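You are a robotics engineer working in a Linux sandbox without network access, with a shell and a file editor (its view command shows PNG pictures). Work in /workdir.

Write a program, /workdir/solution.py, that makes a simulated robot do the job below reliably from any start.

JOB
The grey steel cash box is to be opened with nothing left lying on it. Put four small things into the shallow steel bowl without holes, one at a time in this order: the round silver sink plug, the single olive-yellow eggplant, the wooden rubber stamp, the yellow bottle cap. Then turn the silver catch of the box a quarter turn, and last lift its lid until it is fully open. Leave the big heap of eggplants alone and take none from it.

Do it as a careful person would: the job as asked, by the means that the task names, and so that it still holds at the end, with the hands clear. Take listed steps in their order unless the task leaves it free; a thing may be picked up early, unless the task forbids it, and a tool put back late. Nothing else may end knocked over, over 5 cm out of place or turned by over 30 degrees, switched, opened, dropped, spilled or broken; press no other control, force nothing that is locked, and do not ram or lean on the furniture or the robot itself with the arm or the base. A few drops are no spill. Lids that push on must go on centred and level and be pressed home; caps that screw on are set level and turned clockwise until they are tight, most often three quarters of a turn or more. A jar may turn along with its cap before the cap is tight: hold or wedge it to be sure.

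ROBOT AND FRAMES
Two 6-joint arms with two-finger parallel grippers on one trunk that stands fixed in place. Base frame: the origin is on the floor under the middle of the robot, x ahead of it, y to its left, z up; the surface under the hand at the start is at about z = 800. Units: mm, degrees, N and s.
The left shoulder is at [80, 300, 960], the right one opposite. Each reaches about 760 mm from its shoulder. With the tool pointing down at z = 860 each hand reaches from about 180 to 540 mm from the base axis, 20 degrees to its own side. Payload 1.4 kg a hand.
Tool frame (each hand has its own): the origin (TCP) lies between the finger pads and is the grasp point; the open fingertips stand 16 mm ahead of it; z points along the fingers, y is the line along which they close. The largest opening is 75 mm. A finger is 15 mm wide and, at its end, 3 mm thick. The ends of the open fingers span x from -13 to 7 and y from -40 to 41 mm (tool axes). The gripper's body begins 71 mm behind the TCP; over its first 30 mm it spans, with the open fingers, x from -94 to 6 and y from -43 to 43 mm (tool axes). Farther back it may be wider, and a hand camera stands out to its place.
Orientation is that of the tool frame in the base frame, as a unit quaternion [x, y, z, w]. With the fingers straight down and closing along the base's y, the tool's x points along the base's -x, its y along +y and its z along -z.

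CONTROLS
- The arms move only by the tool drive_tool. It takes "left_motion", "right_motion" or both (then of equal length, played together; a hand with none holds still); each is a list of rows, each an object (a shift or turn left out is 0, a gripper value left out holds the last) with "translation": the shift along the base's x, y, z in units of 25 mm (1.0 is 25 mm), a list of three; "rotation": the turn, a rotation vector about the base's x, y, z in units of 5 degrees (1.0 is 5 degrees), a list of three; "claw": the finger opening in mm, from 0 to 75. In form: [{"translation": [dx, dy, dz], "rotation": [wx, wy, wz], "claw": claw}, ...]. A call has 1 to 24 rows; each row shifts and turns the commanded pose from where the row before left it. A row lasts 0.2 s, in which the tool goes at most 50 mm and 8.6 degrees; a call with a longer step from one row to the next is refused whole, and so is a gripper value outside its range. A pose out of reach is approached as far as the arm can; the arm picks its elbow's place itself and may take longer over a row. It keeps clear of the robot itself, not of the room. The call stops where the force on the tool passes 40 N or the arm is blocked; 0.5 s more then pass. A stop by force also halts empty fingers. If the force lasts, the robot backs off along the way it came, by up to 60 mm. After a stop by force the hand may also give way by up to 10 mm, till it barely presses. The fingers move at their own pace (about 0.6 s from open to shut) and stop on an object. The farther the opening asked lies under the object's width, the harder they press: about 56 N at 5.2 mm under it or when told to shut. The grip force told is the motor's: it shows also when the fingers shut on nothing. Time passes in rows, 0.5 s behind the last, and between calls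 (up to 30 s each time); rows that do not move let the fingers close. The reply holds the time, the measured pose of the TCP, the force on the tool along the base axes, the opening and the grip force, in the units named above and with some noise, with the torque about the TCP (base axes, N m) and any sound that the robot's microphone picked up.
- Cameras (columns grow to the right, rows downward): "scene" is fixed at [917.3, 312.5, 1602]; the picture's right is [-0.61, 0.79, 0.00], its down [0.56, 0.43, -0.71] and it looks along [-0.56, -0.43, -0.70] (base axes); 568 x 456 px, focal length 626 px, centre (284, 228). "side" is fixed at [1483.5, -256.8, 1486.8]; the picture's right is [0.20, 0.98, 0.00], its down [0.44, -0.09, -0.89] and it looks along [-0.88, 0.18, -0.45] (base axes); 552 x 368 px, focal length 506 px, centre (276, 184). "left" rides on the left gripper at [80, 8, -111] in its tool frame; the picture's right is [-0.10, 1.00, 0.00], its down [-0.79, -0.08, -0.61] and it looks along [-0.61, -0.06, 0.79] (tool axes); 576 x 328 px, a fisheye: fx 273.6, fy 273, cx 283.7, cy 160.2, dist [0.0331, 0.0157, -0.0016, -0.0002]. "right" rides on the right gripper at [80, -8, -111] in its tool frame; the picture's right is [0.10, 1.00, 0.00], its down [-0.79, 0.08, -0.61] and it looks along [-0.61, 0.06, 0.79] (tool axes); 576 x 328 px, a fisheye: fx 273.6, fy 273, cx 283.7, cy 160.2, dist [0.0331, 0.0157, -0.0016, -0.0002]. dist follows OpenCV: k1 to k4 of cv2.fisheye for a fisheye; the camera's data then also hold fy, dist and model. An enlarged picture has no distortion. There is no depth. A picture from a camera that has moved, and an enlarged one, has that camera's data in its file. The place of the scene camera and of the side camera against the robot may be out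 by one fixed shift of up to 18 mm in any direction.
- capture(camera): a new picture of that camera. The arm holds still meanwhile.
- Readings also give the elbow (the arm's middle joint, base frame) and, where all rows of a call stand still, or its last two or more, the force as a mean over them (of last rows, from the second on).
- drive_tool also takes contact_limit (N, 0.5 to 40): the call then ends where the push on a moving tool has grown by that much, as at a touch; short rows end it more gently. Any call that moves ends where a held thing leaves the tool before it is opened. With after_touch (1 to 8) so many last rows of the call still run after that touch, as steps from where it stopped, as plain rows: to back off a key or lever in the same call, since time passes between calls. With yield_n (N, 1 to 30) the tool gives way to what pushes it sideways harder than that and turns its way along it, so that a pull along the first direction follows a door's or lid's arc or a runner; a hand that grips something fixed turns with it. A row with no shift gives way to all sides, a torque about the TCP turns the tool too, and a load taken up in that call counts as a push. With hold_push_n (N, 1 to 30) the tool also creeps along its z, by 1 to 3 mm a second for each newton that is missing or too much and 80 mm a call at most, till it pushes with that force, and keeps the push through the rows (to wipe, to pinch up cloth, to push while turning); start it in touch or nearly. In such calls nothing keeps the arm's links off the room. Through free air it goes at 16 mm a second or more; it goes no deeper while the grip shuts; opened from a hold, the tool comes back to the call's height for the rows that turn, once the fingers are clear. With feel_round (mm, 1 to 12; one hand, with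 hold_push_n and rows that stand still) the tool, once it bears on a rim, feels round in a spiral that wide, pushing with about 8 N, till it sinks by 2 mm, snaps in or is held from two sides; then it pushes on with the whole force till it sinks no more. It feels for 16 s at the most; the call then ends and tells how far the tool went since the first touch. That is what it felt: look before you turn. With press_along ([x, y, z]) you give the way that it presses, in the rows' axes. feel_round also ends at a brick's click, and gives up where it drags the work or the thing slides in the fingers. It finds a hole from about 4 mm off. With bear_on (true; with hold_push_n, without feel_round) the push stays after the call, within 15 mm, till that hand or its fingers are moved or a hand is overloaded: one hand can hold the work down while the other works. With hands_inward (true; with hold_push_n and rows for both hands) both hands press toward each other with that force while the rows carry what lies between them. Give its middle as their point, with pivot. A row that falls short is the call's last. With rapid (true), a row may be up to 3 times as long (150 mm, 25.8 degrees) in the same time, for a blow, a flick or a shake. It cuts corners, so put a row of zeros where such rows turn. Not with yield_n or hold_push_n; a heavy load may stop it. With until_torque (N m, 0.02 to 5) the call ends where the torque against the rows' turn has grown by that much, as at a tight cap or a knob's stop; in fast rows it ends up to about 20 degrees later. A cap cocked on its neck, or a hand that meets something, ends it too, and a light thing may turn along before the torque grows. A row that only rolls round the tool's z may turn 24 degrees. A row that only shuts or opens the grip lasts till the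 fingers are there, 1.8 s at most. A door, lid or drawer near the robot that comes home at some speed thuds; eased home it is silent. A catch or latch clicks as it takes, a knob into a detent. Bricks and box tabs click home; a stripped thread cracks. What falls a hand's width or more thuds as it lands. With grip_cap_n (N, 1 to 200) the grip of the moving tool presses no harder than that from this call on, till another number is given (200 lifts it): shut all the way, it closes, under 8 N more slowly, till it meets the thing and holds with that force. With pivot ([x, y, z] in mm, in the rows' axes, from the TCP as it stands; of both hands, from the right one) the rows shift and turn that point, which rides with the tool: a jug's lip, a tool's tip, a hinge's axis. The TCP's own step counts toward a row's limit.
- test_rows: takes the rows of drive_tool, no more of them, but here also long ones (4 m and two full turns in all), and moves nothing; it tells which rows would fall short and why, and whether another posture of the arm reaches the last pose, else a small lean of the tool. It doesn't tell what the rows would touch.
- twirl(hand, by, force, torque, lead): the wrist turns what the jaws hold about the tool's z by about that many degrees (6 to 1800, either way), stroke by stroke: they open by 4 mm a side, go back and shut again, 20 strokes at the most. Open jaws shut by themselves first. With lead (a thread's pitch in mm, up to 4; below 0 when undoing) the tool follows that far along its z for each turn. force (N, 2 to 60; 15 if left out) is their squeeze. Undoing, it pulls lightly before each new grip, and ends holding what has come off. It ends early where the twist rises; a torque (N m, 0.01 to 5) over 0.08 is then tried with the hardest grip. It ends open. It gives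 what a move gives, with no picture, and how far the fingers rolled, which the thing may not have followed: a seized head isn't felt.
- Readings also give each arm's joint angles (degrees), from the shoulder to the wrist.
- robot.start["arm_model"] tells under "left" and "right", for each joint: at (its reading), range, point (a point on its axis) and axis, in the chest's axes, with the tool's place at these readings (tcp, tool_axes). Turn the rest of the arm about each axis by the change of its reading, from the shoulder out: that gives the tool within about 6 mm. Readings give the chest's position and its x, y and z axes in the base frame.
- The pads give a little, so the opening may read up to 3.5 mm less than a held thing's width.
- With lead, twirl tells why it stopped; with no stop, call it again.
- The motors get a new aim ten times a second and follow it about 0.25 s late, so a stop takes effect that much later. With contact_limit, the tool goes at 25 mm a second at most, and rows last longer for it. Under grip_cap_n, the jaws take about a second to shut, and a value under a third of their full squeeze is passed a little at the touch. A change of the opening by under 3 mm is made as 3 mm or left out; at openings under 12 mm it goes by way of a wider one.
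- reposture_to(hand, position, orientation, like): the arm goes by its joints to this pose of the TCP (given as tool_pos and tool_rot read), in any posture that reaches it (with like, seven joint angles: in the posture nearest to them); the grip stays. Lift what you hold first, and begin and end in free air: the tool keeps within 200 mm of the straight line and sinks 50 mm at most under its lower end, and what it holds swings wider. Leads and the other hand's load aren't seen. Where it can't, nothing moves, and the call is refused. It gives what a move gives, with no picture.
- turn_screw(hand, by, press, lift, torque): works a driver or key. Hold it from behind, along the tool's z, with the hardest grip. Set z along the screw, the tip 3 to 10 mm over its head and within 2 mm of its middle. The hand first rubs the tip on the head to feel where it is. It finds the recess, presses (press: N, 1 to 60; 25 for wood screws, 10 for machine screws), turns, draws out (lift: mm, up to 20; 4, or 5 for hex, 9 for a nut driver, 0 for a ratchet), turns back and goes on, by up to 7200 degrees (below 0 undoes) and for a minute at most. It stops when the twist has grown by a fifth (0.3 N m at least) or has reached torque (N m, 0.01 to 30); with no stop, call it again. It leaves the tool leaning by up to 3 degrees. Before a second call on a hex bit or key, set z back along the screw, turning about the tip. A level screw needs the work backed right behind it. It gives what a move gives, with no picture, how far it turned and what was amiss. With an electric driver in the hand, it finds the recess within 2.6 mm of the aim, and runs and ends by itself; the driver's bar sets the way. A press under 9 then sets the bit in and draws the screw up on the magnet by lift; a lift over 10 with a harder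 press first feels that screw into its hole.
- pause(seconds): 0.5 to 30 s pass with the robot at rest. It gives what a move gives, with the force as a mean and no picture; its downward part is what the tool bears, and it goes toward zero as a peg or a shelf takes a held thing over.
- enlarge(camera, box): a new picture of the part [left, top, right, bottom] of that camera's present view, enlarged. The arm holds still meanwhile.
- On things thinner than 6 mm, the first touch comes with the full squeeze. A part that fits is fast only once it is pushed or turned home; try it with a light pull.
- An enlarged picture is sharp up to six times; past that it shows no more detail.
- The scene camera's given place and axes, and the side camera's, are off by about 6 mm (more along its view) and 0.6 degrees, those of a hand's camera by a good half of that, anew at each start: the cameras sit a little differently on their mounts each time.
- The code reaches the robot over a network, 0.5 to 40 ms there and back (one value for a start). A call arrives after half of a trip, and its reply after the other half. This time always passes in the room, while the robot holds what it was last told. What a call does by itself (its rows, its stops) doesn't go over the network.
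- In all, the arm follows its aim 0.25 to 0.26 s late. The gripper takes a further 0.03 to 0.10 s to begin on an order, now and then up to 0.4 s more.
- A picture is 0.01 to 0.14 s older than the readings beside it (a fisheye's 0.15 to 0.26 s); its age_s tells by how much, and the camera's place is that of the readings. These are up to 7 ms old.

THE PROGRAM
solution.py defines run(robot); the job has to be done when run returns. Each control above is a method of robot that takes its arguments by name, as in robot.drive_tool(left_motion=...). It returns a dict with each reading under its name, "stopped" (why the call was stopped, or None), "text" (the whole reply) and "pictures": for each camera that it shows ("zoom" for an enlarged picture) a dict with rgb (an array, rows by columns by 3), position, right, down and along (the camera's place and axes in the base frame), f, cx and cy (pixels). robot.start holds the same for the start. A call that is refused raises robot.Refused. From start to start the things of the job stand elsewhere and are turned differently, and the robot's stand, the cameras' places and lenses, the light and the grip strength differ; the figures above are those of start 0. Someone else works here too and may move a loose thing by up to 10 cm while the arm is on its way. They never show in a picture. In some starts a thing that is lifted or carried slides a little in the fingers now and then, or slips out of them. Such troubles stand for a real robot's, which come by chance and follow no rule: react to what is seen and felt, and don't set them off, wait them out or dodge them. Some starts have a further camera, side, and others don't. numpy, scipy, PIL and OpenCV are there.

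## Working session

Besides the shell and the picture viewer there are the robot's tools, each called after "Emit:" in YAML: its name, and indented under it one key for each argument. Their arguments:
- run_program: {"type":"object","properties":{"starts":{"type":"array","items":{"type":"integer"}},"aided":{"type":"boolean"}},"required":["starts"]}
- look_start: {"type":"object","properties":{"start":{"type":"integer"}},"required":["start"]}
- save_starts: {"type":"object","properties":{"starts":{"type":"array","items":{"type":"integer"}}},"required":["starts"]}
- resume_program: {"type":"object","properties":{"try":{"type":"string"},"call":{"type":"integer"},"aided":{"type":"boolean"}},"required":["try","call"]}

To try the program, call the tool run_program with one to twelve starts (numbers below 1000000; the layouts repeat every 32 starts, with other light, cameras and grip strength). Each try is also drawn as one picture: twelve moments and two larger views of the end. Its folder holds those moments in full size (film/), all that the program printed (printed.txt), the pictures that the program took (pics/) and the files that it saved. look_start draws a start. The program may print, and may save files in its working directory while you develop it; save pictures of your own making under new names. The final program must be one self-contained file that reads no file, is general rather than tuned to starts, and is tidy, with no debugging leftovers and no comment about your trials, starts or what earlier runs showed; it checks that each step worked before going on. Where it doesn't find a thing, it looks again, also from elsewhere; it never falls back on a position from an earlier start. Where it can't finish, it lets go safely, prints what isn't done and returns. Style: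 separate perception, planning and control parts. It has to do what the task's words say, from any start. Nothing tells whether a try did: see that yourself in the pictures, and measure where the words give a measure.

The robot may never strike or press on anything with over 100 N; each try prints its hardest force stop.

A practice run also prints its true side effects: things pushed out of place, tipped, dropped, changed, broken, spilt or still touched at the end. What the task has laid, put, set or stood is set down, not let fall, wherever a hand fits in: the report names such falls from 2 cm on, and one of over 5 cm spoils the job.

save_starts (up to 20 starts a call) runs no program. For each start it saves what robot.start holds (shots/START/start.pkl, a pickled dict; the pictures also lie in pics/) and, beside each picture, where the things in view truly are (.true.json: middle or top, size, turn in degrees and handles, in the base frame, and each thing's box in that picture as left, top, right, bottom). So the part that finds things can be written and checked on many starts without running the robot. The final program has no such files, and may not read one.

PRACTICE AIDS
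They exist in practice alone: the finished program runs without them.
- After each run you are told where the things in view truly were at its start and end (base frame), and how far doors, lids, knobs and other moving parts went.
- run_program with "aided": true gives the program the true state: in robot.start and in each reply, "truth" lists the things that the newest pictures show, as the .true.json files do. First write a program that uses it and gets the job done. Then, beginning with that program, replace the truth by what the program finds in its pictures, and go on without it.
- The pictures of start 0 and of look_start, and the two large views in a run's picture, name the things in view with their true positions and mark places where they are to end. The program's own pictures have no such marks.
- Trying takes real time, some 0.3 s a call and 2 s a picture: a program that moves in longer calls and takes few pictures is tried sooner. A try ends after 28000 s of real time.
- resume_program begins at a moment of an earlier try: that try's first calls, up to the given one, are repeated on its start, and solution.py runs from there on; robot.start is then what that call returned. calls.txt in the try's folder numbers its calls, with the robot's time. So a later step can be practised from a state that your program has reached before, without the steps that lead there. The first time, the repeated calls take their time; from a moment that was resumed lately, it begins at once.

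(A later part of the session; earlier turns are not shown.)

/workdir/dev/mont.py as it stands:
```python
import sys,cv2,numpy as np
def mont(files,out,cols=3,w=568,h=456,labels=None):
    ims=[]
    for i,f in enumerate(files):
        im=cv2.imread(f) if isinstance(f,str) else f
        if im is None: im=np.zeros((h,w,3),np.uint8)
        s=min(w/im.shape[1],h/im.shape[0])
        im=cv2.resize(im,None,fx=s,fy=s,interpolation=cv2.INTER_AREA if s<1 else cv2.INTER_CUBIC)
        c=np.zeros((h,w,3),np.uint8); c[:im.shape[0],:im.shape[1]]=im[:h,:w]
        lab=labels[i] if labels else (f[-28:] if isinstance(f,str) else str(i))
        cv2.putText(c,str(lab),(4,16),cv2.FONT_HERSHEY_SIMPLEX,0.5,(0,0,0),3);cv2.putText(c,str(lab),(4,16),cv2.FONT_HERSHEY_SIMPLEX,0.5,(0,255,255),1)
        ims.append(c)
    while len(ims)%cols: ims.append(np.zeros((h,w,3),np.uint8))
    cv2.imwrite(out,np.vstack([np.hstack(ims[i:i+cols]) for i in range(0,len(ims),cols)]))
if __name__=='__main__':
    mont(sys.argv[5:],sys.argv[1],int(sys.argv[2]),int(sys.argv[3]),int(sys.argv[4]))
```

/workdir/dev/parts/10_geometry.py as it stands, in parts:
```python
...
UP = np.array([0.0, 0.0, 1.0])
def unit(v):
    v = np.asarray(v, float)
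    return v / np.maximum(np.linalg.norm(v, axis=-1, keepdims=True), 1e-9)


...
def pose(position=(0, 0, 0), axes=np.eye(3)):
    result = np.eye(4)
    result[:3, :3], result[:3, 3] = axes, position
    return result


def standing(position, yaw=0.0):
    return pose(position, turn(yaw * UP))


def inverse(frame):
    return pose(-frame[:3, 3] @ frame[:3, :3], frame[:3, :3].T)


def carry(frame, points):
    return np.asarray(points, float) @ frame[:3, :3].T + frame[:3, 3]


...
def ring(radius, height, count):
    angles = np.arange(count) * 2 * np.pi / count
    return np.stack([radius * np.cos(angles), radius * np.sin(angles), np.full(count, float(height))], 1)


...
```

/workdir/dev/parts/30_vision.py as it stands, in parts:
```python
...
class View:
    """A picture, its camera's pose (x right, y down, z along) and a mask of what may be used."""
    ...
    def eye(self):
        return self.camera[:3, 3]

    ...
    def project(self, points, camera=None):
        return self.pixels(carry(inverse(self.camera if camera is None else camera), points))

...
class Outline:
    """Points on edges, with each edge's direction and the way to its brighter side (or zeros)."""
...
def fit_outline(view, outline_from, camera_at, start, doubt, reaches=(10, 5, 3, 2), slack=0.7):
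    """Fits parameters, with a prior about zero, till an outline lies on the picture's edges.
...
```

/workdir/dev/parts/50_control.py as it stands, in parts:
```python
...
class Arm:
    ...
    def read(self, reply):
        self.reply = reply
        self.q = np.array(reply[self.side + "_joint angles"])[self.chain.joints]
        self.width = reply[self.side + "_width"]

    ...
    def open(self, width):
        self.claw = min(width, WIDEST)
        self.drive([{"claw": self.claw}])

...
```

```bash
cd /workdir; ls runs/005_start0 runs/005_start0/film; ls runs/005_start0/pics | head -80 | tr '\n' ' '; cat runs/005_start0/log.txt | cut -c1-260; python3 -c "
import pickle
st=pickle.load(open('shots/0/start.pkl','rb'))
print(st.keys()); print(st['arm_model'])"
```

```text
runs/005_start0:
calls.pkl
calls.txt
film
film.png
log.txt
pics
printed.txt
solution.py

runs/005_start0/film:
00_0s.png
01_30s.png
02_59s.png
03_83s.png
04_101s.png
05_140s.png
06_166s.png
07_194s.png
08_211s.png
09_218s.png
10_237s.png
11_243s.png
000_left.json 000_left.png 000_right.json 000_right.png 000_scene.json 000_scene.png 000_side.json 000_side.png 001_scene.json 001_scene.png 004_zoom.json 004_zoom.png 005_zoom.json 005_zoom.png 009_right.json 009_right.png 012_right.json 012_right.png 013_scene.json 013_scene.png 017_right.json 017_right.png 018_scene.json 018_scene.png 026_right.json 026_right.png 028_scene.json 028_scene.png 030_right.json 030_right.png 033_right.json 033_right.png 034_scene.json 034_scene.png 038_right.json 038_right.png 042_scene.json 042_scene.png 043_scene.json 043_scene.png 048_right.json 048_right.png 049_scene.json 049_scene.png 055_right.json 055_right.png 057_scene.json 057_scene.png 059_right.json 059_right.png 062_right.json 062_right.png 063_scene.json 063_scene.png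 066_right.json 066_right.png 070_scene.json 070_scene.png 071_scene.json 071_scene.png 076_right.json 076_right.png 077_scene.json 077_scene.png 085_right.json 085_right.png 088_scene.json 088_scene.png 090_right.json 090_right.png 093_right.json 093_right.png 094_scene.json 094_scene.png 098_right.json 098_right.png 102_scene.json 102_scene.png 103_scene.json 103_scene.png mount [  81.    -8.5 -110.4] 0.9
look [-2.   4.   3.2  1.7 -3.2  5.2] 113 136
look [-1.2  0.5  0.8  0.2  0.   0.2] 125 144
cal [ 0.8 -0.4  0.  -3.1 -0.5 -4.5 -9.6 -8.5 -0.7 -0.9  0.2  0.3]
== plug [443.6  30.4 894.6] lean 20.0 [40.4 52.1 49.1 63.  95.9 19.3] 24.5
look [ 2.8 -1.5 -1.2 -0.1  0.1 -0. ] 76 109
at [1.3 1.6 1.6] ([-4.8, -5.5, -1.4], [0.03, -0.01, 0.02], 45.1, 0.1, None, 22.5)
grip ([-1.9, -1.4, 0.1], [0.03, 0.02, 0.02], 19.6, 15.9, None, 25.4)
   moved plug [447.   32.  866.5] [446.   34.  867.5] 0 t 25.4
lift ([-0.3, -1.0, -1.5], [-0.03, 0.01, 0.05], 19.6, 17.1, None, 26.9)
{'name': 'plug', 'centre': [445.0, 33.0, 906.0], 'size': [68.0, 68.0, 27.0], 'yaw': -89.0, 'tilt': 0, 'foot_top_z': [892.0, 920.0], 'handles': [[445.0, 33.0, 915.0]]}
goal [ 490.3 -196.9  832.6] [-12.   12.    3.2]
over ([-6.4, -2.0, 0.5], [-0.03, -0.1, -0.07], 19.6, 16.2, None, 30.4)
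down [1. 1. 3.] ([0.4, 0.5, 1.5], [-0.02, 0.06, 0.01], 19.6, 16.7, None, 34.4)
{'name': 'plug', 'centre': [489.0, -194.0, 822.0], 'size': [68.0, 68.0, 27.0], 'yaw': -103.0, 'tilt': 1, 'foot_top_z': [808.0, 836.0], 'handles': [[489.0, -194.0, 831.0]]} expected [ 492.1 -195.   819.7]
{'name': 'plug', 'centre': [489.0, -193.0, 817.0], 'size': [68.0, 68.0, 27.0], 'yaw': -103.0, 'tilt': 0, 'foot_top_z': [804.0, 831.0], 'handles': [[489.0, -193.0, 826.0]]}
== eggplant [434.7 143.3 886.4] lean 35.0 [49.1 55.9 48.2 44.4 90.4  4.7] 35.0
look [ 2.1 -1.1 -2.1 -0.3  0.2  0.1] 45 66
at [-0.8 -0.5 -0.1] ([-6.3, -7.6, -1.6], [-0.09, 0.0, -0.01], 56.7, 0.1, None, 49.4)
grip ([-3.1, -4.6, 0.0], [0.02, -0.04, 0.02], 30.4, 3.8, None, 52.3)
lift ([-2.3, -3.1, -1.7], [0.03, -0.14, 0.0], 30.4, 3.4, None, 53.9)
{'name': 'eggplant', 'centre': [438.0, 146.0, 919.0], 'size': [32.0, 31.0, 56.0], 'yaw': -121.0, 'tilt': 14, 'foot_top_z': [886.0, 951.0]}
goal [ 543.2 -187.6  821.9] [42.  18.   1.5]
over ([0.6, 0.4, 1.9], [0.01, 0.08, 0.0], 30.4, 3.5, None, 59.3)
down [-0.7 -0.5 -0.7] ([-0.4, 1.2, 2.2], [-0.02, 0.1, -0.05], 30.4, 3.5, None, 62.6)
{'name': 'eggplant', 'centre': [992.0, -215.0, 823.0], 'size': [36.0, 36.0, 50.0], 'yaw': 99.0, 'tilt': 32, 'foot_top_z': [791.0, 856.0]} expected [ 544.3 -190.5  828.8]
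   moved plug [ 489.  -193.   803.5] [ 492.  -190.   803.5] 0 t 65.4
   moved bowl [ 503. -208.  800.] [ 507. -203.  800.]  t 65.4
{'name': 'eggplant', 'centre': [934.0, -181.0, 818.0], 'size': [35.0, 35.0, 64.0], 'yaw': -106.0, 'tilt': 84, 'foot_top_z': [796.0, 840.0]}
== stamp [503.7 100.8 928.8] lean 40.0 [41.8 56.2 39.8 47.2 90.5  5.1] 40.0
look [ 0.1  0.8  0.6  0.1 -0.2  0.2] 33 45
   moved eggplant [ 934. -181.  787.] [ 546. -179.  804.] 14 t 71.4
at [-1.1 -1.8 -0.9] ([-1.9, -1.1, -2.3], [0.0, -0.03, 0.02], 57.0, 0.0, None, 79.6)
grip ([4.1, 4.4, 0.3], [-0.02, 0.04, 0.01], 30.4, 15.1, None, 82.5)
lift ([-0.7, 0.1, -0.7], [0.05, -0.02, 0.05], 30.4, 14.9, None, 84.1)
{'name': 'rubber stamp', 'centre': [505.0, 104.0, 939.0], 'size': [62.0, 32.0, 78.0], 'yaw': -120.0, 'tilt': 1, 'foot_top_z': [900.0, 979.0], 'handles': [[505.0, 104.0, 961.0]]}
goal [ 521.4 -235.8  871.1] [ 18. -30.   6.]
over ([-1.1, -0.4, 1.5], [0.0, 0.11, -0.05], 30.4, 14.6, None, 88.3)
   moved eggplant [ 546. -179.  804.] [ 934. -181.  787.] 84 t 88.3
down [ 0.3 -0.5 -2.7] ([0.5, -0.3, 1.2], [0.03, 0.07, -0.04], 30.4, 14.1, None, 92.1)
{'name': 'rubber stamp', 'centre': [525.0, -230.0, 846.0], 'size': [62.0, 32.0, 78.0], 'yaw': -149.0, 'tilt': 0, 'foot_top_z': [807.0, 885.0], 'handles': [[524.0, -230.0, 868.0]]} expected [ 525.1 -233.5  841.9]
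{'name': 'rubber stamp', 'centre': [525.0, -230.0, 843.0], 'size': [62.0, 32.0, 78.0], 'yaw': -149.0, 'tilt': 0, 'foot_top_z': [804.0, 882.0], 'handles': [[525.0, -230.0, 865.0]]}
== cap [388.7  92.  885.7] lean 20.0 [49.3 52.6 49.9 60.8 90.5  4.7] 20.0
look [ 1.  -0.7  0.8  0.   0.2 -0.1] 72 94
   moved eggplant [ 934. -181.  787.] [ 546. -179.  804.] 14 t 100.8
at [2.1 0.8 0.6] ([-2.0, -2.5, 1.4], [0.13, 0.03, 0.13], 56.7, 0.1, None, 107.9)
grip ([-0.3, 0.3, 0.3], [0.08, -0.02, 0.0], 31.1, 10.8, None, 110.8)
lift ([-6.0, -7.0, -1.6], [0.02, -0.05, -0.05], 31.1, 10.6, None, 112.1)
{'name': 'lid', 'centre': [388.0, 92.0, 898.0], 'size': [32.0, 32.0, 13.0], 'yaw': -90.0, 'tilt': 2, 'foot_top_z': [891.0, 905.0]}
goal [ 461.5 -241.6  832. ] [-42.  -36.   12.9]
over ([1.1, 0.7, 1.6], [-0.05, 0.06, -0.05], 31.1, 10.5, None, 116.5)
down [ 2.2 -0.4  1.2] ([2.2, 0.7, 1.4], [0.07, 0.08, -0.08], 31.1, 10.6, None, 120.3)
{'name': 'lid', 'centre': [466.0, -236.0, 823.0], 'size': [32.0, 32.0, 13.0], 'yaw': -127.0, 'tilt': 1, 'foot_top_z': [816.0, 830.0]} expected [ 467.2 -239.4  820.6]
{'name': 'lid', 'centre': [468.0, -235.0, 812.0], 'size': [32.0, 32.0, 13.0], 'yaw': -127.0, 'tilt': 6, 'foot_top_z': [804.0, 821.0]}
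catch 0.0
stroke 95.0 -1 12
look [-0.3  1.8  1.   0.5 -0.1 -0.1] 128 154
grip ([2.7, 1.6, 2.7], [0.12, 0.2, 0.03], 4.5, 28.4, None, 140.0)
5.0 0.4 -120.0 [ 1.2  0.4 -2.7] [ 0.9  1.1 -0.4] ([5.8, 4.5, 0.2], [0.18, 0.3, -0.42], 4.5, 29.3, None, 141.3)
10.0 0.4 -115.0 [ 1.9 -0.2 -2.8] [3.7 4.1 0. ] ([7.9, 5.0, -0.1], [0.05, 0.4, -0.49], 4.5, 30.9, None, 142.6)
15.0 0.5 -111.0 [ 2.  -0.5 -2.9] [ 3.7  4.  -0.3] ([-2.7, -3.2, -2.7], [0.19, 0.32, -0.57], 4.9, 32.3, None, 143.9)
20.0 0.4 -106.0 [ 1.9 -0.3 -3. ] [4.  3.5 0.6] ([-0.9, -0.5, -0.8], [0.11, 0.29, -0.52], 4.9, 31.7, None, 145.3)
25.0 0.5 -101.0 [ 2.2 -0.6 -3.1] [4.9 4.1 1.3] ([7.0, 5.1, 1.6], [0.07, 0.29, -0.54], 4.9, 32.6, None, 146.6)
30.0 0.4 -97.0 [ 2.  -0.8 -2.5] [4.  4.3 1.9] ([1.8, 0.4, -1.9], [0.16, 0.19, -0.49], 5.2, 27.8, None, 148.4)
35.0 0.4 -94.0 [ 2.3 -0.7 -2.7] [4.5 4.8 2.6] ([5.6, 5.3, 0.7], [0.05, 0.28, -0.53], 5.9, 29.8, None, 149.8)
40.0 0.5 -90.0 [ 2.1 -0.9 -2.9] [4.4 4.4 3.8] ([0.8, 0.7, -0.6], [0.07, 0.18, -0.54], 5.9, 31.2, None, 151.1)
45.0 0.4 -84.0 [ 2.2 -1.  -2.4] [4.5 5.3 4.9] ([6.2, 4.6, 1.0], [0.08, 0.2, -0.47], 5.9, 30.8, None, 152.4)
50.0 0.4 -78.0 [ 1.9 -1.1 -2.1] [3.6 5.9 4.8] ([-0.1, -0.9, -0.7], [0.1, 0.12, -0.47], 5.6, 30.2, None, 153.8)
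55.0 0.4 -74.0 [ 2.  -1.1 -2.3] [3.7 5.6 6.3] ([4.2, 3.0, 0.8], [0.02, 0.07, -0.5], 5.6, 29.1, None, 155.1)
60.0 0.4 -70.0 [ 2.  -1.3 -2. ] [4.  5.3 6.1] ([-4.5, -2.9, 0.0], [0.01, 0.03, -0.49], 5.9, 30.0, None, 156.4)
65.0 0.4 -64.0 [ 1.9 -1.2 -2. ] [4.1 5.8 7.3] ([4.3, 4.1, -0.4], [0.08, 0.06, -0.41], 5.6, 28.0, None, 157.8)
70.0 0.4 -59.0 [ 1.9 -1.3 -1.9] [5.5 5.1 7.5] ([5.2, 5.0, 1.6], [0.02, 0.07, -0.4], 5.6, 28.5, None, 159.1)
75.0 0.4 -56.0 [ 2.  -1.3 -2.1] [5.7 4.7 7. ] ([5.4, 6.0, 1.3], [0.0, 0.08, -0.44], 5.6, 29.9, None, 160.4)
80.0 0.4 -51.0 [ 1.9 -1.3 -2.2] [6.8 4.7 7.8] ([4.1, 4.0, 1.7], [0.01, 0.09, -0.41], 5.6, 29.7, None, 161.8)
85.0 0.4 -47.0 [ 2.2 -1.5 -1.9] [6.8 5.5 8.1] ([4.6, 5.4, 2.7], [0.04, 0.06, -0.45], 5.9, 30.2, None, 163.1)
90.0 0.4 -43.0 [ 2.1 -1.6 -2. ] [6.1 5.  7.9] ([-2.4, 0.7, -0.1], [0.08, -0.04, -0.53], 5.9, 31.1, None, 164.6)
95.0 0.4 -37.0 [ 2.1 -1.7 -1.8] [6.3 6.1 8.3] ([1.4, 3.1, 0.7], [0.09, 0.05, -0.42], 5.9, 29.5, None, 166.0)
   moved box [440.   79.2 800. ] [353.2 -15.4 800. ]  t 169.8
catch 0.0
stroke 100.0 1 12
look [ 1.2  1.5  0.7 -0.3 -0.   0.6] 40 58
grip ([-2.7, -1.2, -0.2], [-0.12, 0.07, -0.07], 4.9, 29.1, None, 190.5)
5.0 0.4 -37.0 [ 0.5  0.5 -2.7] [-0.3  1.9  0.8] ([-1.1, 1.0, 1.8], [-0.16, 0.23, -0.46], 5.2, 29.8, None, 191.8)
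10.0 0.4 -33.0 [ 0.8  0.6 -2.8] [-1.   3.7  2. ] ([0.3, 3.1, 0.7], [-0.24, 0.15, -0.54], 5.2, 29.5, None, 193.1)
15.0 0.4 -28.0 [ 0.8  0.8 -2.6] [-2.3  5.5  1.4] ([-11.4, -5.0, 0.7], [-0.12, 0.09, -0.52], 5.2, 30.3, None, 194.4)
20.0 0.4 -24.0 [ 0.9  1.  -2.8] [-1.9  4.   1.9] ([-5.6, -1.4, 0.4], [-0.1, 0.11, -0.51], 5.2, 29.9, None, 195.8)
25.0 0.4 -18.0 [ 1.   0.9 -2.5] [-3.5  5.6  2.7] ([1.1, 1.6, 3.0], [-0.11, 0.1, -0.45], 5.2, 29.3, None, 197.2)
30.0 0.4 -14.0 [ 1.   0.9 -2.5] [-3.3  5.2  3.1] ([-6.5, -2.6, -2.0], [-0.05, 0.06, -0.52], 5.2, 29.3, None, 198.5)
35.0 0.4 -10.0 [ 1.1  0.8 -2.8] [-3.   5.6  3.1] ([-5.3, -1.9, 0.7], [-0.11, 0.0, -0.52], 5.2, 29.8, None, 199.9)
40.0 0.6 -10.0 [ 1.4  1.  -3.7] [-3.4  6.6  3.7] ([-0.6, 1.4, 1.9], [-0.11, 0.04, -0.62], 5.9, 34.0, None, 201.2)
45.0 0.5 -7.0 [ 1.3  1.1 -3.3] [-5.   7.1  4. ] ([-6.4, -3.1, -0.3], [0.0, 0.04, -0.58], 6.6, 31.4, None, 203.0)
50.0 20.3 -7.0 [ 0.8  0.3 -0.4] [-3.9  5.2  4.1] ([-5.0, -2.2, 0.5], [-0.03, -0.1, -0.04], 3.8, 27.7, None, 204.9)
55.0 25.8 -8.0 [ 0.9  0.6 -0.2] [-2.   3.7  4.1] ([-1.5, 0.6, 1.7], [-0.08, -0.17, -0.05], 3.8, 27.2, None, 205.6)
60.0 30.7 -8.0 [ 1.1  0.5 -0.2] [-2.7  4.   4.3] ([2.4, 1.8, 3.9], [-0.07, 0.02, -0.04], 3.8, 26.3, None, 206.9)
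65.0 35.5 -8.0 [ 1.   0.4 -0.2] [-2.8  3.9  4.2] ([3.3, 4.5, 4.7], [-0.09, 0.05, -0.09], 3.8, 26.3, None, 208.3)
70.0 40.8 -8.0 [1.1 0.2 0.1] [-3.1  4.8  4.5] ([8.3, 7.6, 6.4], [0.0, 0.07, -0.05], 3.8, 26.7, None, 209.6)
75.0 45.5 -8.0 [ 1.   0.5 -0. ] [-2.8  5.   4.4] ([6.5, 4.8, 5.8], [0.11, -0.05, -0.07], 3.8, 25.9, None, 210.9)
80.0 50.2 -8.0 [1.3 0.3 0. ] [-3.2  4.2  4.1] ([-1.4, 0.9, 2.2], [0.21, -0.12, -0.08], 3.8, 25.9, None, 212.3)
85.0 54.7 -8.0 [ 1.4  0.6 -0.4] [-3.1  4.5  4.1] ([-4.3, -2.4, 1.1], [0.2, -0.07, -0.11], 3.8, 25.7, None, 213.6)
90.0 59.6 -8.0 [ 1.3  0.8 -0.2] [-3.7  4.6  4.1] ([4.3, 4.3, 5.4], [0.15, 0.12, -0.05], 3.8, 26.1, None, 215.0)
95.0 64.8 -8.0 [1.5 0.4 0.1] [-3.8  4.7  4.8] ([7.8, 7.7, 4.7], [0.1, 0.17, -0.06], 3.8, 26.2, None, 216.3)
100.0 69.2 -8.0 [ 1.6  0.6 -0.3] [-4.3  5.6  4.4] ([4.1, 2.9, 4.1], [0.14, 0.17, -0.07], 3.8, 26.7, None, 217.7)
   moved plug [ 492.  -190.   803.5] [ 499.  -191.   803.5] 0 t 220.6
   moved eggplant [ 546. -179.  804.] [ 552. -181.  804.] 14 t 220.6
   moved stamp [ 525. -230.  804.] [ 531. -231.  804.] 0 t 220.6
   moved cap [ 468.  -235.   805.5] [ 474.  -234.   803.5] 0 t 220.6
   moved box [353.2 -15.4 800. ] [362.1 -61.2 800. ]  t 220.6
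   moved bowl [ 507. -203.  800.] [ 513. -205.  800.]  t 220.6
catch 69.2
stroke 99.2 1 12
look [ 1.6  1.2 -0.4  0.3 -0.1 -0.5] 47 58
grip ([-4.2, -3.5, -0.3], [0.16, 0.15, 0.01], 4.2, 29.1, None, 231.5)
74.2 72.5 -8.0 [ 1.   0.2 -0.7] [-0.4  0.9 -1.1] ([1.3, -1.1, 0.1], [0.14, 0.38, -0.11], 4.5, 29.7, None, 232.8)
79.2 77.3 -8.0 [ 1.1  0.5 -0.9] [-0.1  0.8 -0.7] ([6.1, 1.6, 0.4], [0.25, 0.35, -0.12], 4.5, 30.4, None, 234.2)
84.2 82.4 -8.0 [ 1.   0.7 -0.7] [-0.1  0.8 -0.5] ([6.1, 3.4, 1.5], [0.27, 0.23, -0.11], 4.5, 31.2, None, 235.5)
89.2 87.5 -8.0 [ 0.9  0.7 -0.6] [-0.   0.7 -1. ] ([6.7, 3.5, 1.1], [0.24, 0.35, -0.1], 4.5, 32.0, None, 236.8)
94.2 90.0 -8.0 [ 1.1  0.6 -2.3] [-0.4  0.8 -0.3] ([6.5, 3.2, 1.4], [0.18, 0.39, -0.38], 4.9, 32.8, None, 238.2)
99.2 90.0 -5.0 [ 2.  1. -3.] [-5.1  5.1 -0.9] ([5.9, 5.6, 2.0], [0.03, 0.38, -0.61], 5.2, 33.7, None, 239.5)
   moved plug [ 499.  -191.   803.5] [ 502.  -191.   803.5] 0 t 242.6
   moved eggplant [ 552. -181.  804.] [ 556. -182.  804.] 14 t 242.6
   moved stamp [ 531. -231.  804.] [ 533. -232.  804.] 0 t 242.6
   moved box [362.1 -61.2 800. ] [360.  -61.5 800. ]  t 242.6
   moved bowl [ 513. -205.  800.] [ 516. -205.  800.]  t 242.6
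1 10 [None, None, None, None, None]
1 20 [None, None, None, None, None]
1 30 [None, None, None, None, None]
-1 10 [None, None, None, None, None]
-1 20 [None, None, None, None, None]
-1 30 [None, None, None, None, None]
dict_keys(['stopped', 'text', 't', 'left_tool_pos', 'left_tool_rot', 'left_contact_force', 'left_moment', 'left_width', 'left_grip_force', 'left_joint angles', 'left_elbow', 'right_tool_pos', 'right_tool_rot', 'right_contact_force', 'right_moment', 'right_width', 'right_grip_force', 'right_joint angles', 'right_elbow', 'chest position', 'chest axes', 'pictures', 'arm_model'])
{'left': {'at': [0.23, 26.84, 0.0, 93.28, 60.0, 90.33, -0.27], 'range': [[-148.0, 173.0], [-88.0, 118.0], [0.0, 0.0], [2.0, 175.0], [-88.0, 88.0], [2.0, 178.0], [-118.0, 118.0]], 'point': [[60.0, 300.0, -40.9], [80.0, 299.9, 0.0], [80.0, 299.9, 0.0], [199.2, 299.4, 235.6], [441.2, 298.5, 164.5], [480.6, 298.3, 90.4], [441.0, 298.7, 55.2]], 'axis': [[0.0, 0.0, -1.0], [0.004, 1.0, 0.0], [0.0, 0.0, 0.0], [0.004, 1.0, 0.0], [0.004, 1.0, 0.0], [1.0, -0.004, -0.0022], [0.0022, -0.0058, 1.0]], 'slides': [False, False, False, False, False, False, False], 'tcp': [396.7, 299.8, -75.7], 'tool_axes': [[-1.0, 0.0086, 0.0022], [0.0086, 0.9999, 0.0058], [-0.0022, 0.0058, -1.0]]}, 'right': {'at': [0.31, 26.85, 0.0, 93.33, 60.53, 90.39, -0.21], 'range': [[-148.0, 173.0], [-88.0, 118.0], [0.0, 0.0], [2.0, 175.0], [-88.0, 88.0], [2.0, 178.0], [-118.0, 118.0]], 'point': [[60.0, -300.0, -40.9], [80.0, -299.9, 0.0], [80.0, -299.9, 0.0], [199.2, -299.2, 235.5], [441.2, -297.9, 164.2], [479.8, -297.7, 89.7], [439.8, -298.2, 54.9]], 'axis': [[0.0, 0.0, 1.0], [-0.0055, 1.0, 0.0], [0.0, 0.0, 0.0], [-0.0055, 1.0, 0.0], [-0.0055, 1.0, 0.0], [-0.9999, -0.0055, 0.0125], [-0.0124, -0.0069, -0.9999]], 'slides': [False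, False, False, False, False, False, False], 'tcp': [394.2, -299.5, -75.5], 'tool_axes': [[-0.9999, -0.0092, 0.0125], [-0.0093, 0.9999, -0.0068], [-0.0124, -0.0069, -0.9999]]}}
```

View /workdir/start0/pics/000_scene.png

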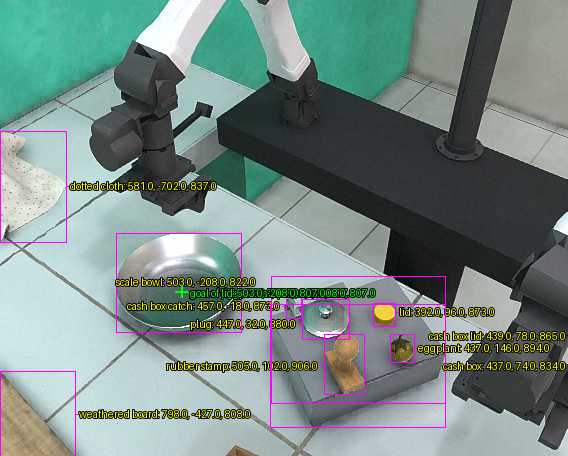

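```bash
cd /workdir; python3 dev/mont.py v/a.png 2 760 610 runs/005_start0/pics/004_zoom.png runs/005_start0/pics/005_zoom.png; sed -n '112,126p' runs/005_start0/calls.txt | cut -c1-160; cat shots/0/pics/*scene*.true.json | python3 -c "
import json,sys
d=json.load(sys.stdin);print(d.keys())
for t in d['things']:print(t)"
```

```text
112 120.3 s drive_tool
113 120.3 s capture
114 121.2 s drive_tool
115 123.2 s drive_tool
116 123.2 s capture
117 123.2 s capture
118 124.5 s drive_tool
119 127.5 s drive_tool
120 128.2 s drive_tool
121 128.2 s capture
122 132.2 s drive_tool
123 133.5 s drive_tool
124 134.2 s drive_tool
125 135.6 s drive_tool
126 136.3 s drive_tool
dict_keys(['time_s', 'things'])
{'name': 'plug', 'centre': [447.0, 32.0, 880.0], 'size': [68.0, 68.0, 27.0], 'yaw': -90.0, 'tilt': 0, 'foot_top_z': [867.0, 894.0], 'handles': [[447.0, 32.0, 889.0]], 'box': [302, 299, 349, 339]}
{'name': 'scale bowl', 'centre': [503.0, -208.0, 822.0], 'size': [196.0, 191.0, 43.0], 'yaw': -152.0, 'tilt': 0, 'foot_top_z': [800.0, 843.0], 'box': [116, 233, 241, 332]}
{'name': 'eggplant', 'centre': [437.0, 146.0, 894.0], 'size': [32.0, 31.0, 56.0], 'yaw': -121.0, 'tilt': 14, 'foot_top_z': [861.0, 926.0], 'box': [390, 334, 414, 362]}
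{'name': 'rubber stamp', 'centre': [505.0, 102.0, 906.0], 'size': [62.0, 32.0, 78.0], 'yaw': -120.0, 'tilt': 0, 'foot_top_z': [867.0, 945.0], 'handles': [[505.0, 102.0, 928.0]], 'box': [324, 334, 364, 394]}
{'name': 'lid', 'centre': [392.0, 96.0, 873.0], 'size': [32.0, 32.0, 13.0], 'yaw': -90.0, 'tilt': 0, 'foot_top_z': [867.0, 880.0], 'box': [373, 303, 395, 326]}
{'name': 'cash box catch', 'centre': [457.0, -18.0, 873.0], 'moves': 'turns', 'axis': [0.0, 0.0, 1.0], 'pivot': [453.0, -25.0, 869.0], 'now': 0.0, 'shut_open': [0.0, 90.0], 'box': [286, 293, 301, 318]}
{'name': 'cash box lid', 'centre': [439.0, 78.0, 865.0], 'moves': 'turns', 'axis': [-0.87, 0.5, 0.0], 'pivot': [478.0, 146.0, 863.0], 'now': -0.0, 'shut_open': [0.0, 100.0], 'box': [271, 276, 445, 403]}
{'name': 'cash box', 'centre': [437.0, 74.0, 834.0], 'size': [169.0, 200.0, 67.0], 'yaw': -120.0, 'tilt': 0, 'foot_top_z': [800.0, 867.0], 'box': [270, 304, 445, 427]}
{'name': 'weathered board', 'centre': [798.0, -427.0, 808.0], 'size': [815.0, 75.0, 16.0], 'yaw': -95.0, 'tilt': 0, 'foot_top_z': [800.0, 816.0], 'box': [0, 371, 75, 456]}
{'name': 'dotted cloth', 'centre': [581.0, -702.0, 837.0], 'corners': [[708.0, -560.0, 801.0], [446.0, -572.0, 801.0], [461.0, -817.0, 801.0], [708.0, -837.0, 801.0]], 'top_z': 919.0, 'own_corners': [[446.0, -572.0, 801.0], [461.0, -817.0, 801.0], [708.0, -837.0, 801.0], [708.0, -560.0, 801.0]], 'lies_open': 0.55, 'box': [0, 131, 66, 242]}
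```

View /workdir/v/a.png

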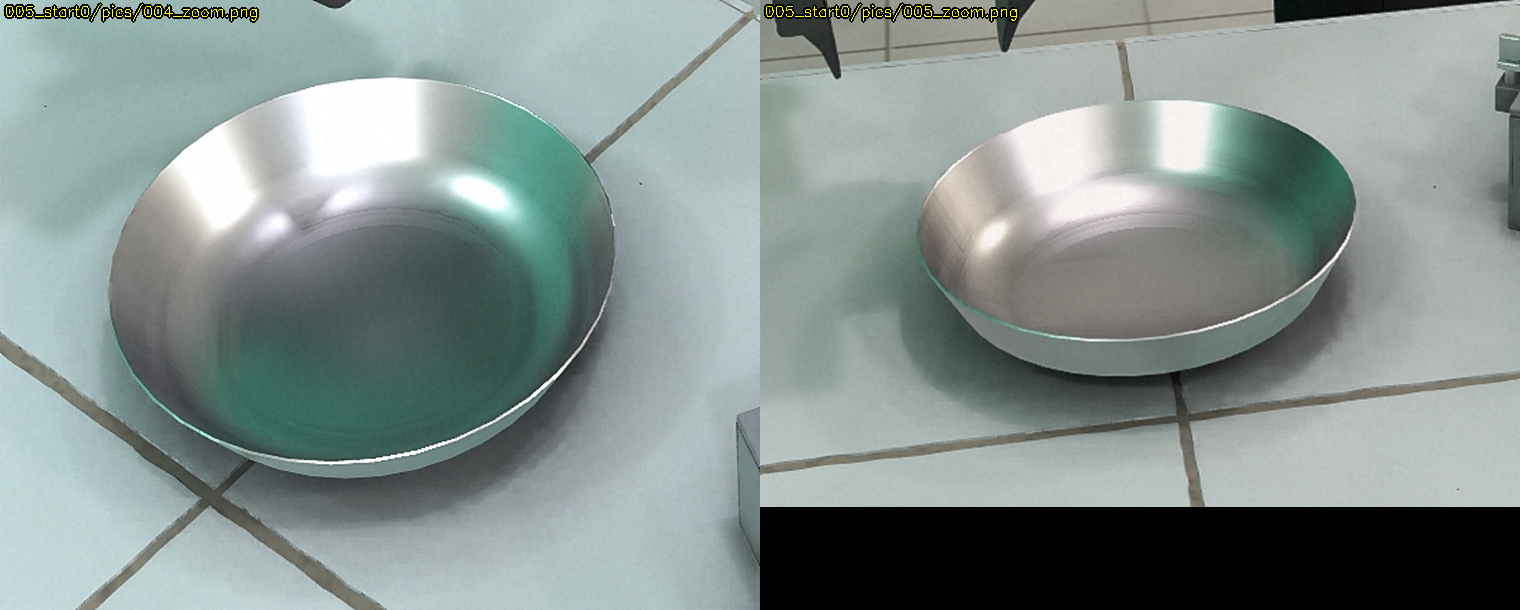

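```bash
cd /workdir; cat > dev/lib.py <<'E'
import sys,glob,json,pickle,time,os
sys.path.insert(0,'/workdir/dev')
for _f in sorted(glob.glob('/workdir/dev/parts/[1-8]*.py')): exec(compile(open(_f).read(),_f,'exec'))
from mont import mont
np.set_printoptions(suppress=True,linewidth=200,precision=1)
def pic(path):
    d=json.load(open(path[:-4]+'.json'));d['rgb']=cv2.imread(path)[...,::-1].copy();return d
def truth(s):
    T={}
    for f in glob.glob(f'/workdir/shots/{s%32}/pics/*.true.json'):
        for t in json.load(open(f))['things']:
            if t['name']=='eggplant' and t['centre'][0]>750: continue
            T[t['name']]=t
    return T
def truebox(T):
    t=T['cash box'];return standing([*t['centre'][:2],800],t['yaw'])@pose([-6,0,0])
def canvas(v,k=1): return cv2.resize(np.ascontiguousarray(v.rgb[...,::-1]),None,fx=k,fy=k,interpolation=cv2.INTER_CUBIC)
def dots(im,uv,k=1,c=(0,0,255),r=1):
    for u in np.reshape(uv,(-1,2)):
        if np.abs(u).max()<1e4: cv2.circle(im,tuple(int(round(a)) for a in (u+.5)*k-.5),r,c,-1)
E
cat runs/005_start0/pics/004_zoom.json; echo
cat > /tmp/b.py <<'E'
exec(open('/workdir/dev/lib.py').read())
ims=[]
for f in ('004','005'):
    v=View(pic(f'runs/005_start0/pics/{f}_zoom.png'))
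    P=ring(96.5,43,90);O=Outline(P,np.cross(UP,unit(P*[1,1,0])),np.zeros_like(P))
    B=lambda x:pose([503+x[0],-208+x[1],800+x[2]])@np.diag([1,1,1,1.])
    fit=fit_outline(v,lambda e:O,lambda x:inverse(B(x))@v.camera,np.zeros(3),np.eye(3)*400,(40,30,20,10,5,3,2));print(fit.values,fit.hits)
    im=canvas(v,1.4)
    for r,z,c in((96.5,43,(0,0,255)),(52,3.5,(255,0,0)),(60,3.5,(255,0,255)),(70,6,(0,255,255)),(78,14,(0,128,255))):
        dots(im,v.project(carry(B(fit.values),ring(r,z,60))),1.4,c)
    ims.append(im)
mont(ims,'v/a.png',2,795,640)
E
python3 /tmp/b.py
```

```text
{"position": [917.3, 312.5, 1602.0], "right": [-0.6074, 0.7944, 0.0], "down": [0.5599, 0.4281, -0.7094], "along": [-0.5636, -0.4308, -0.7048], "f": 1904.3, "cx": 591.0, "cy": 42.6, "age_s": 0.024}
[ 4.1 -0.5 13. ] 75.17970888760709
[ 6.4 -2.1  8.2] 70.7760164435
```

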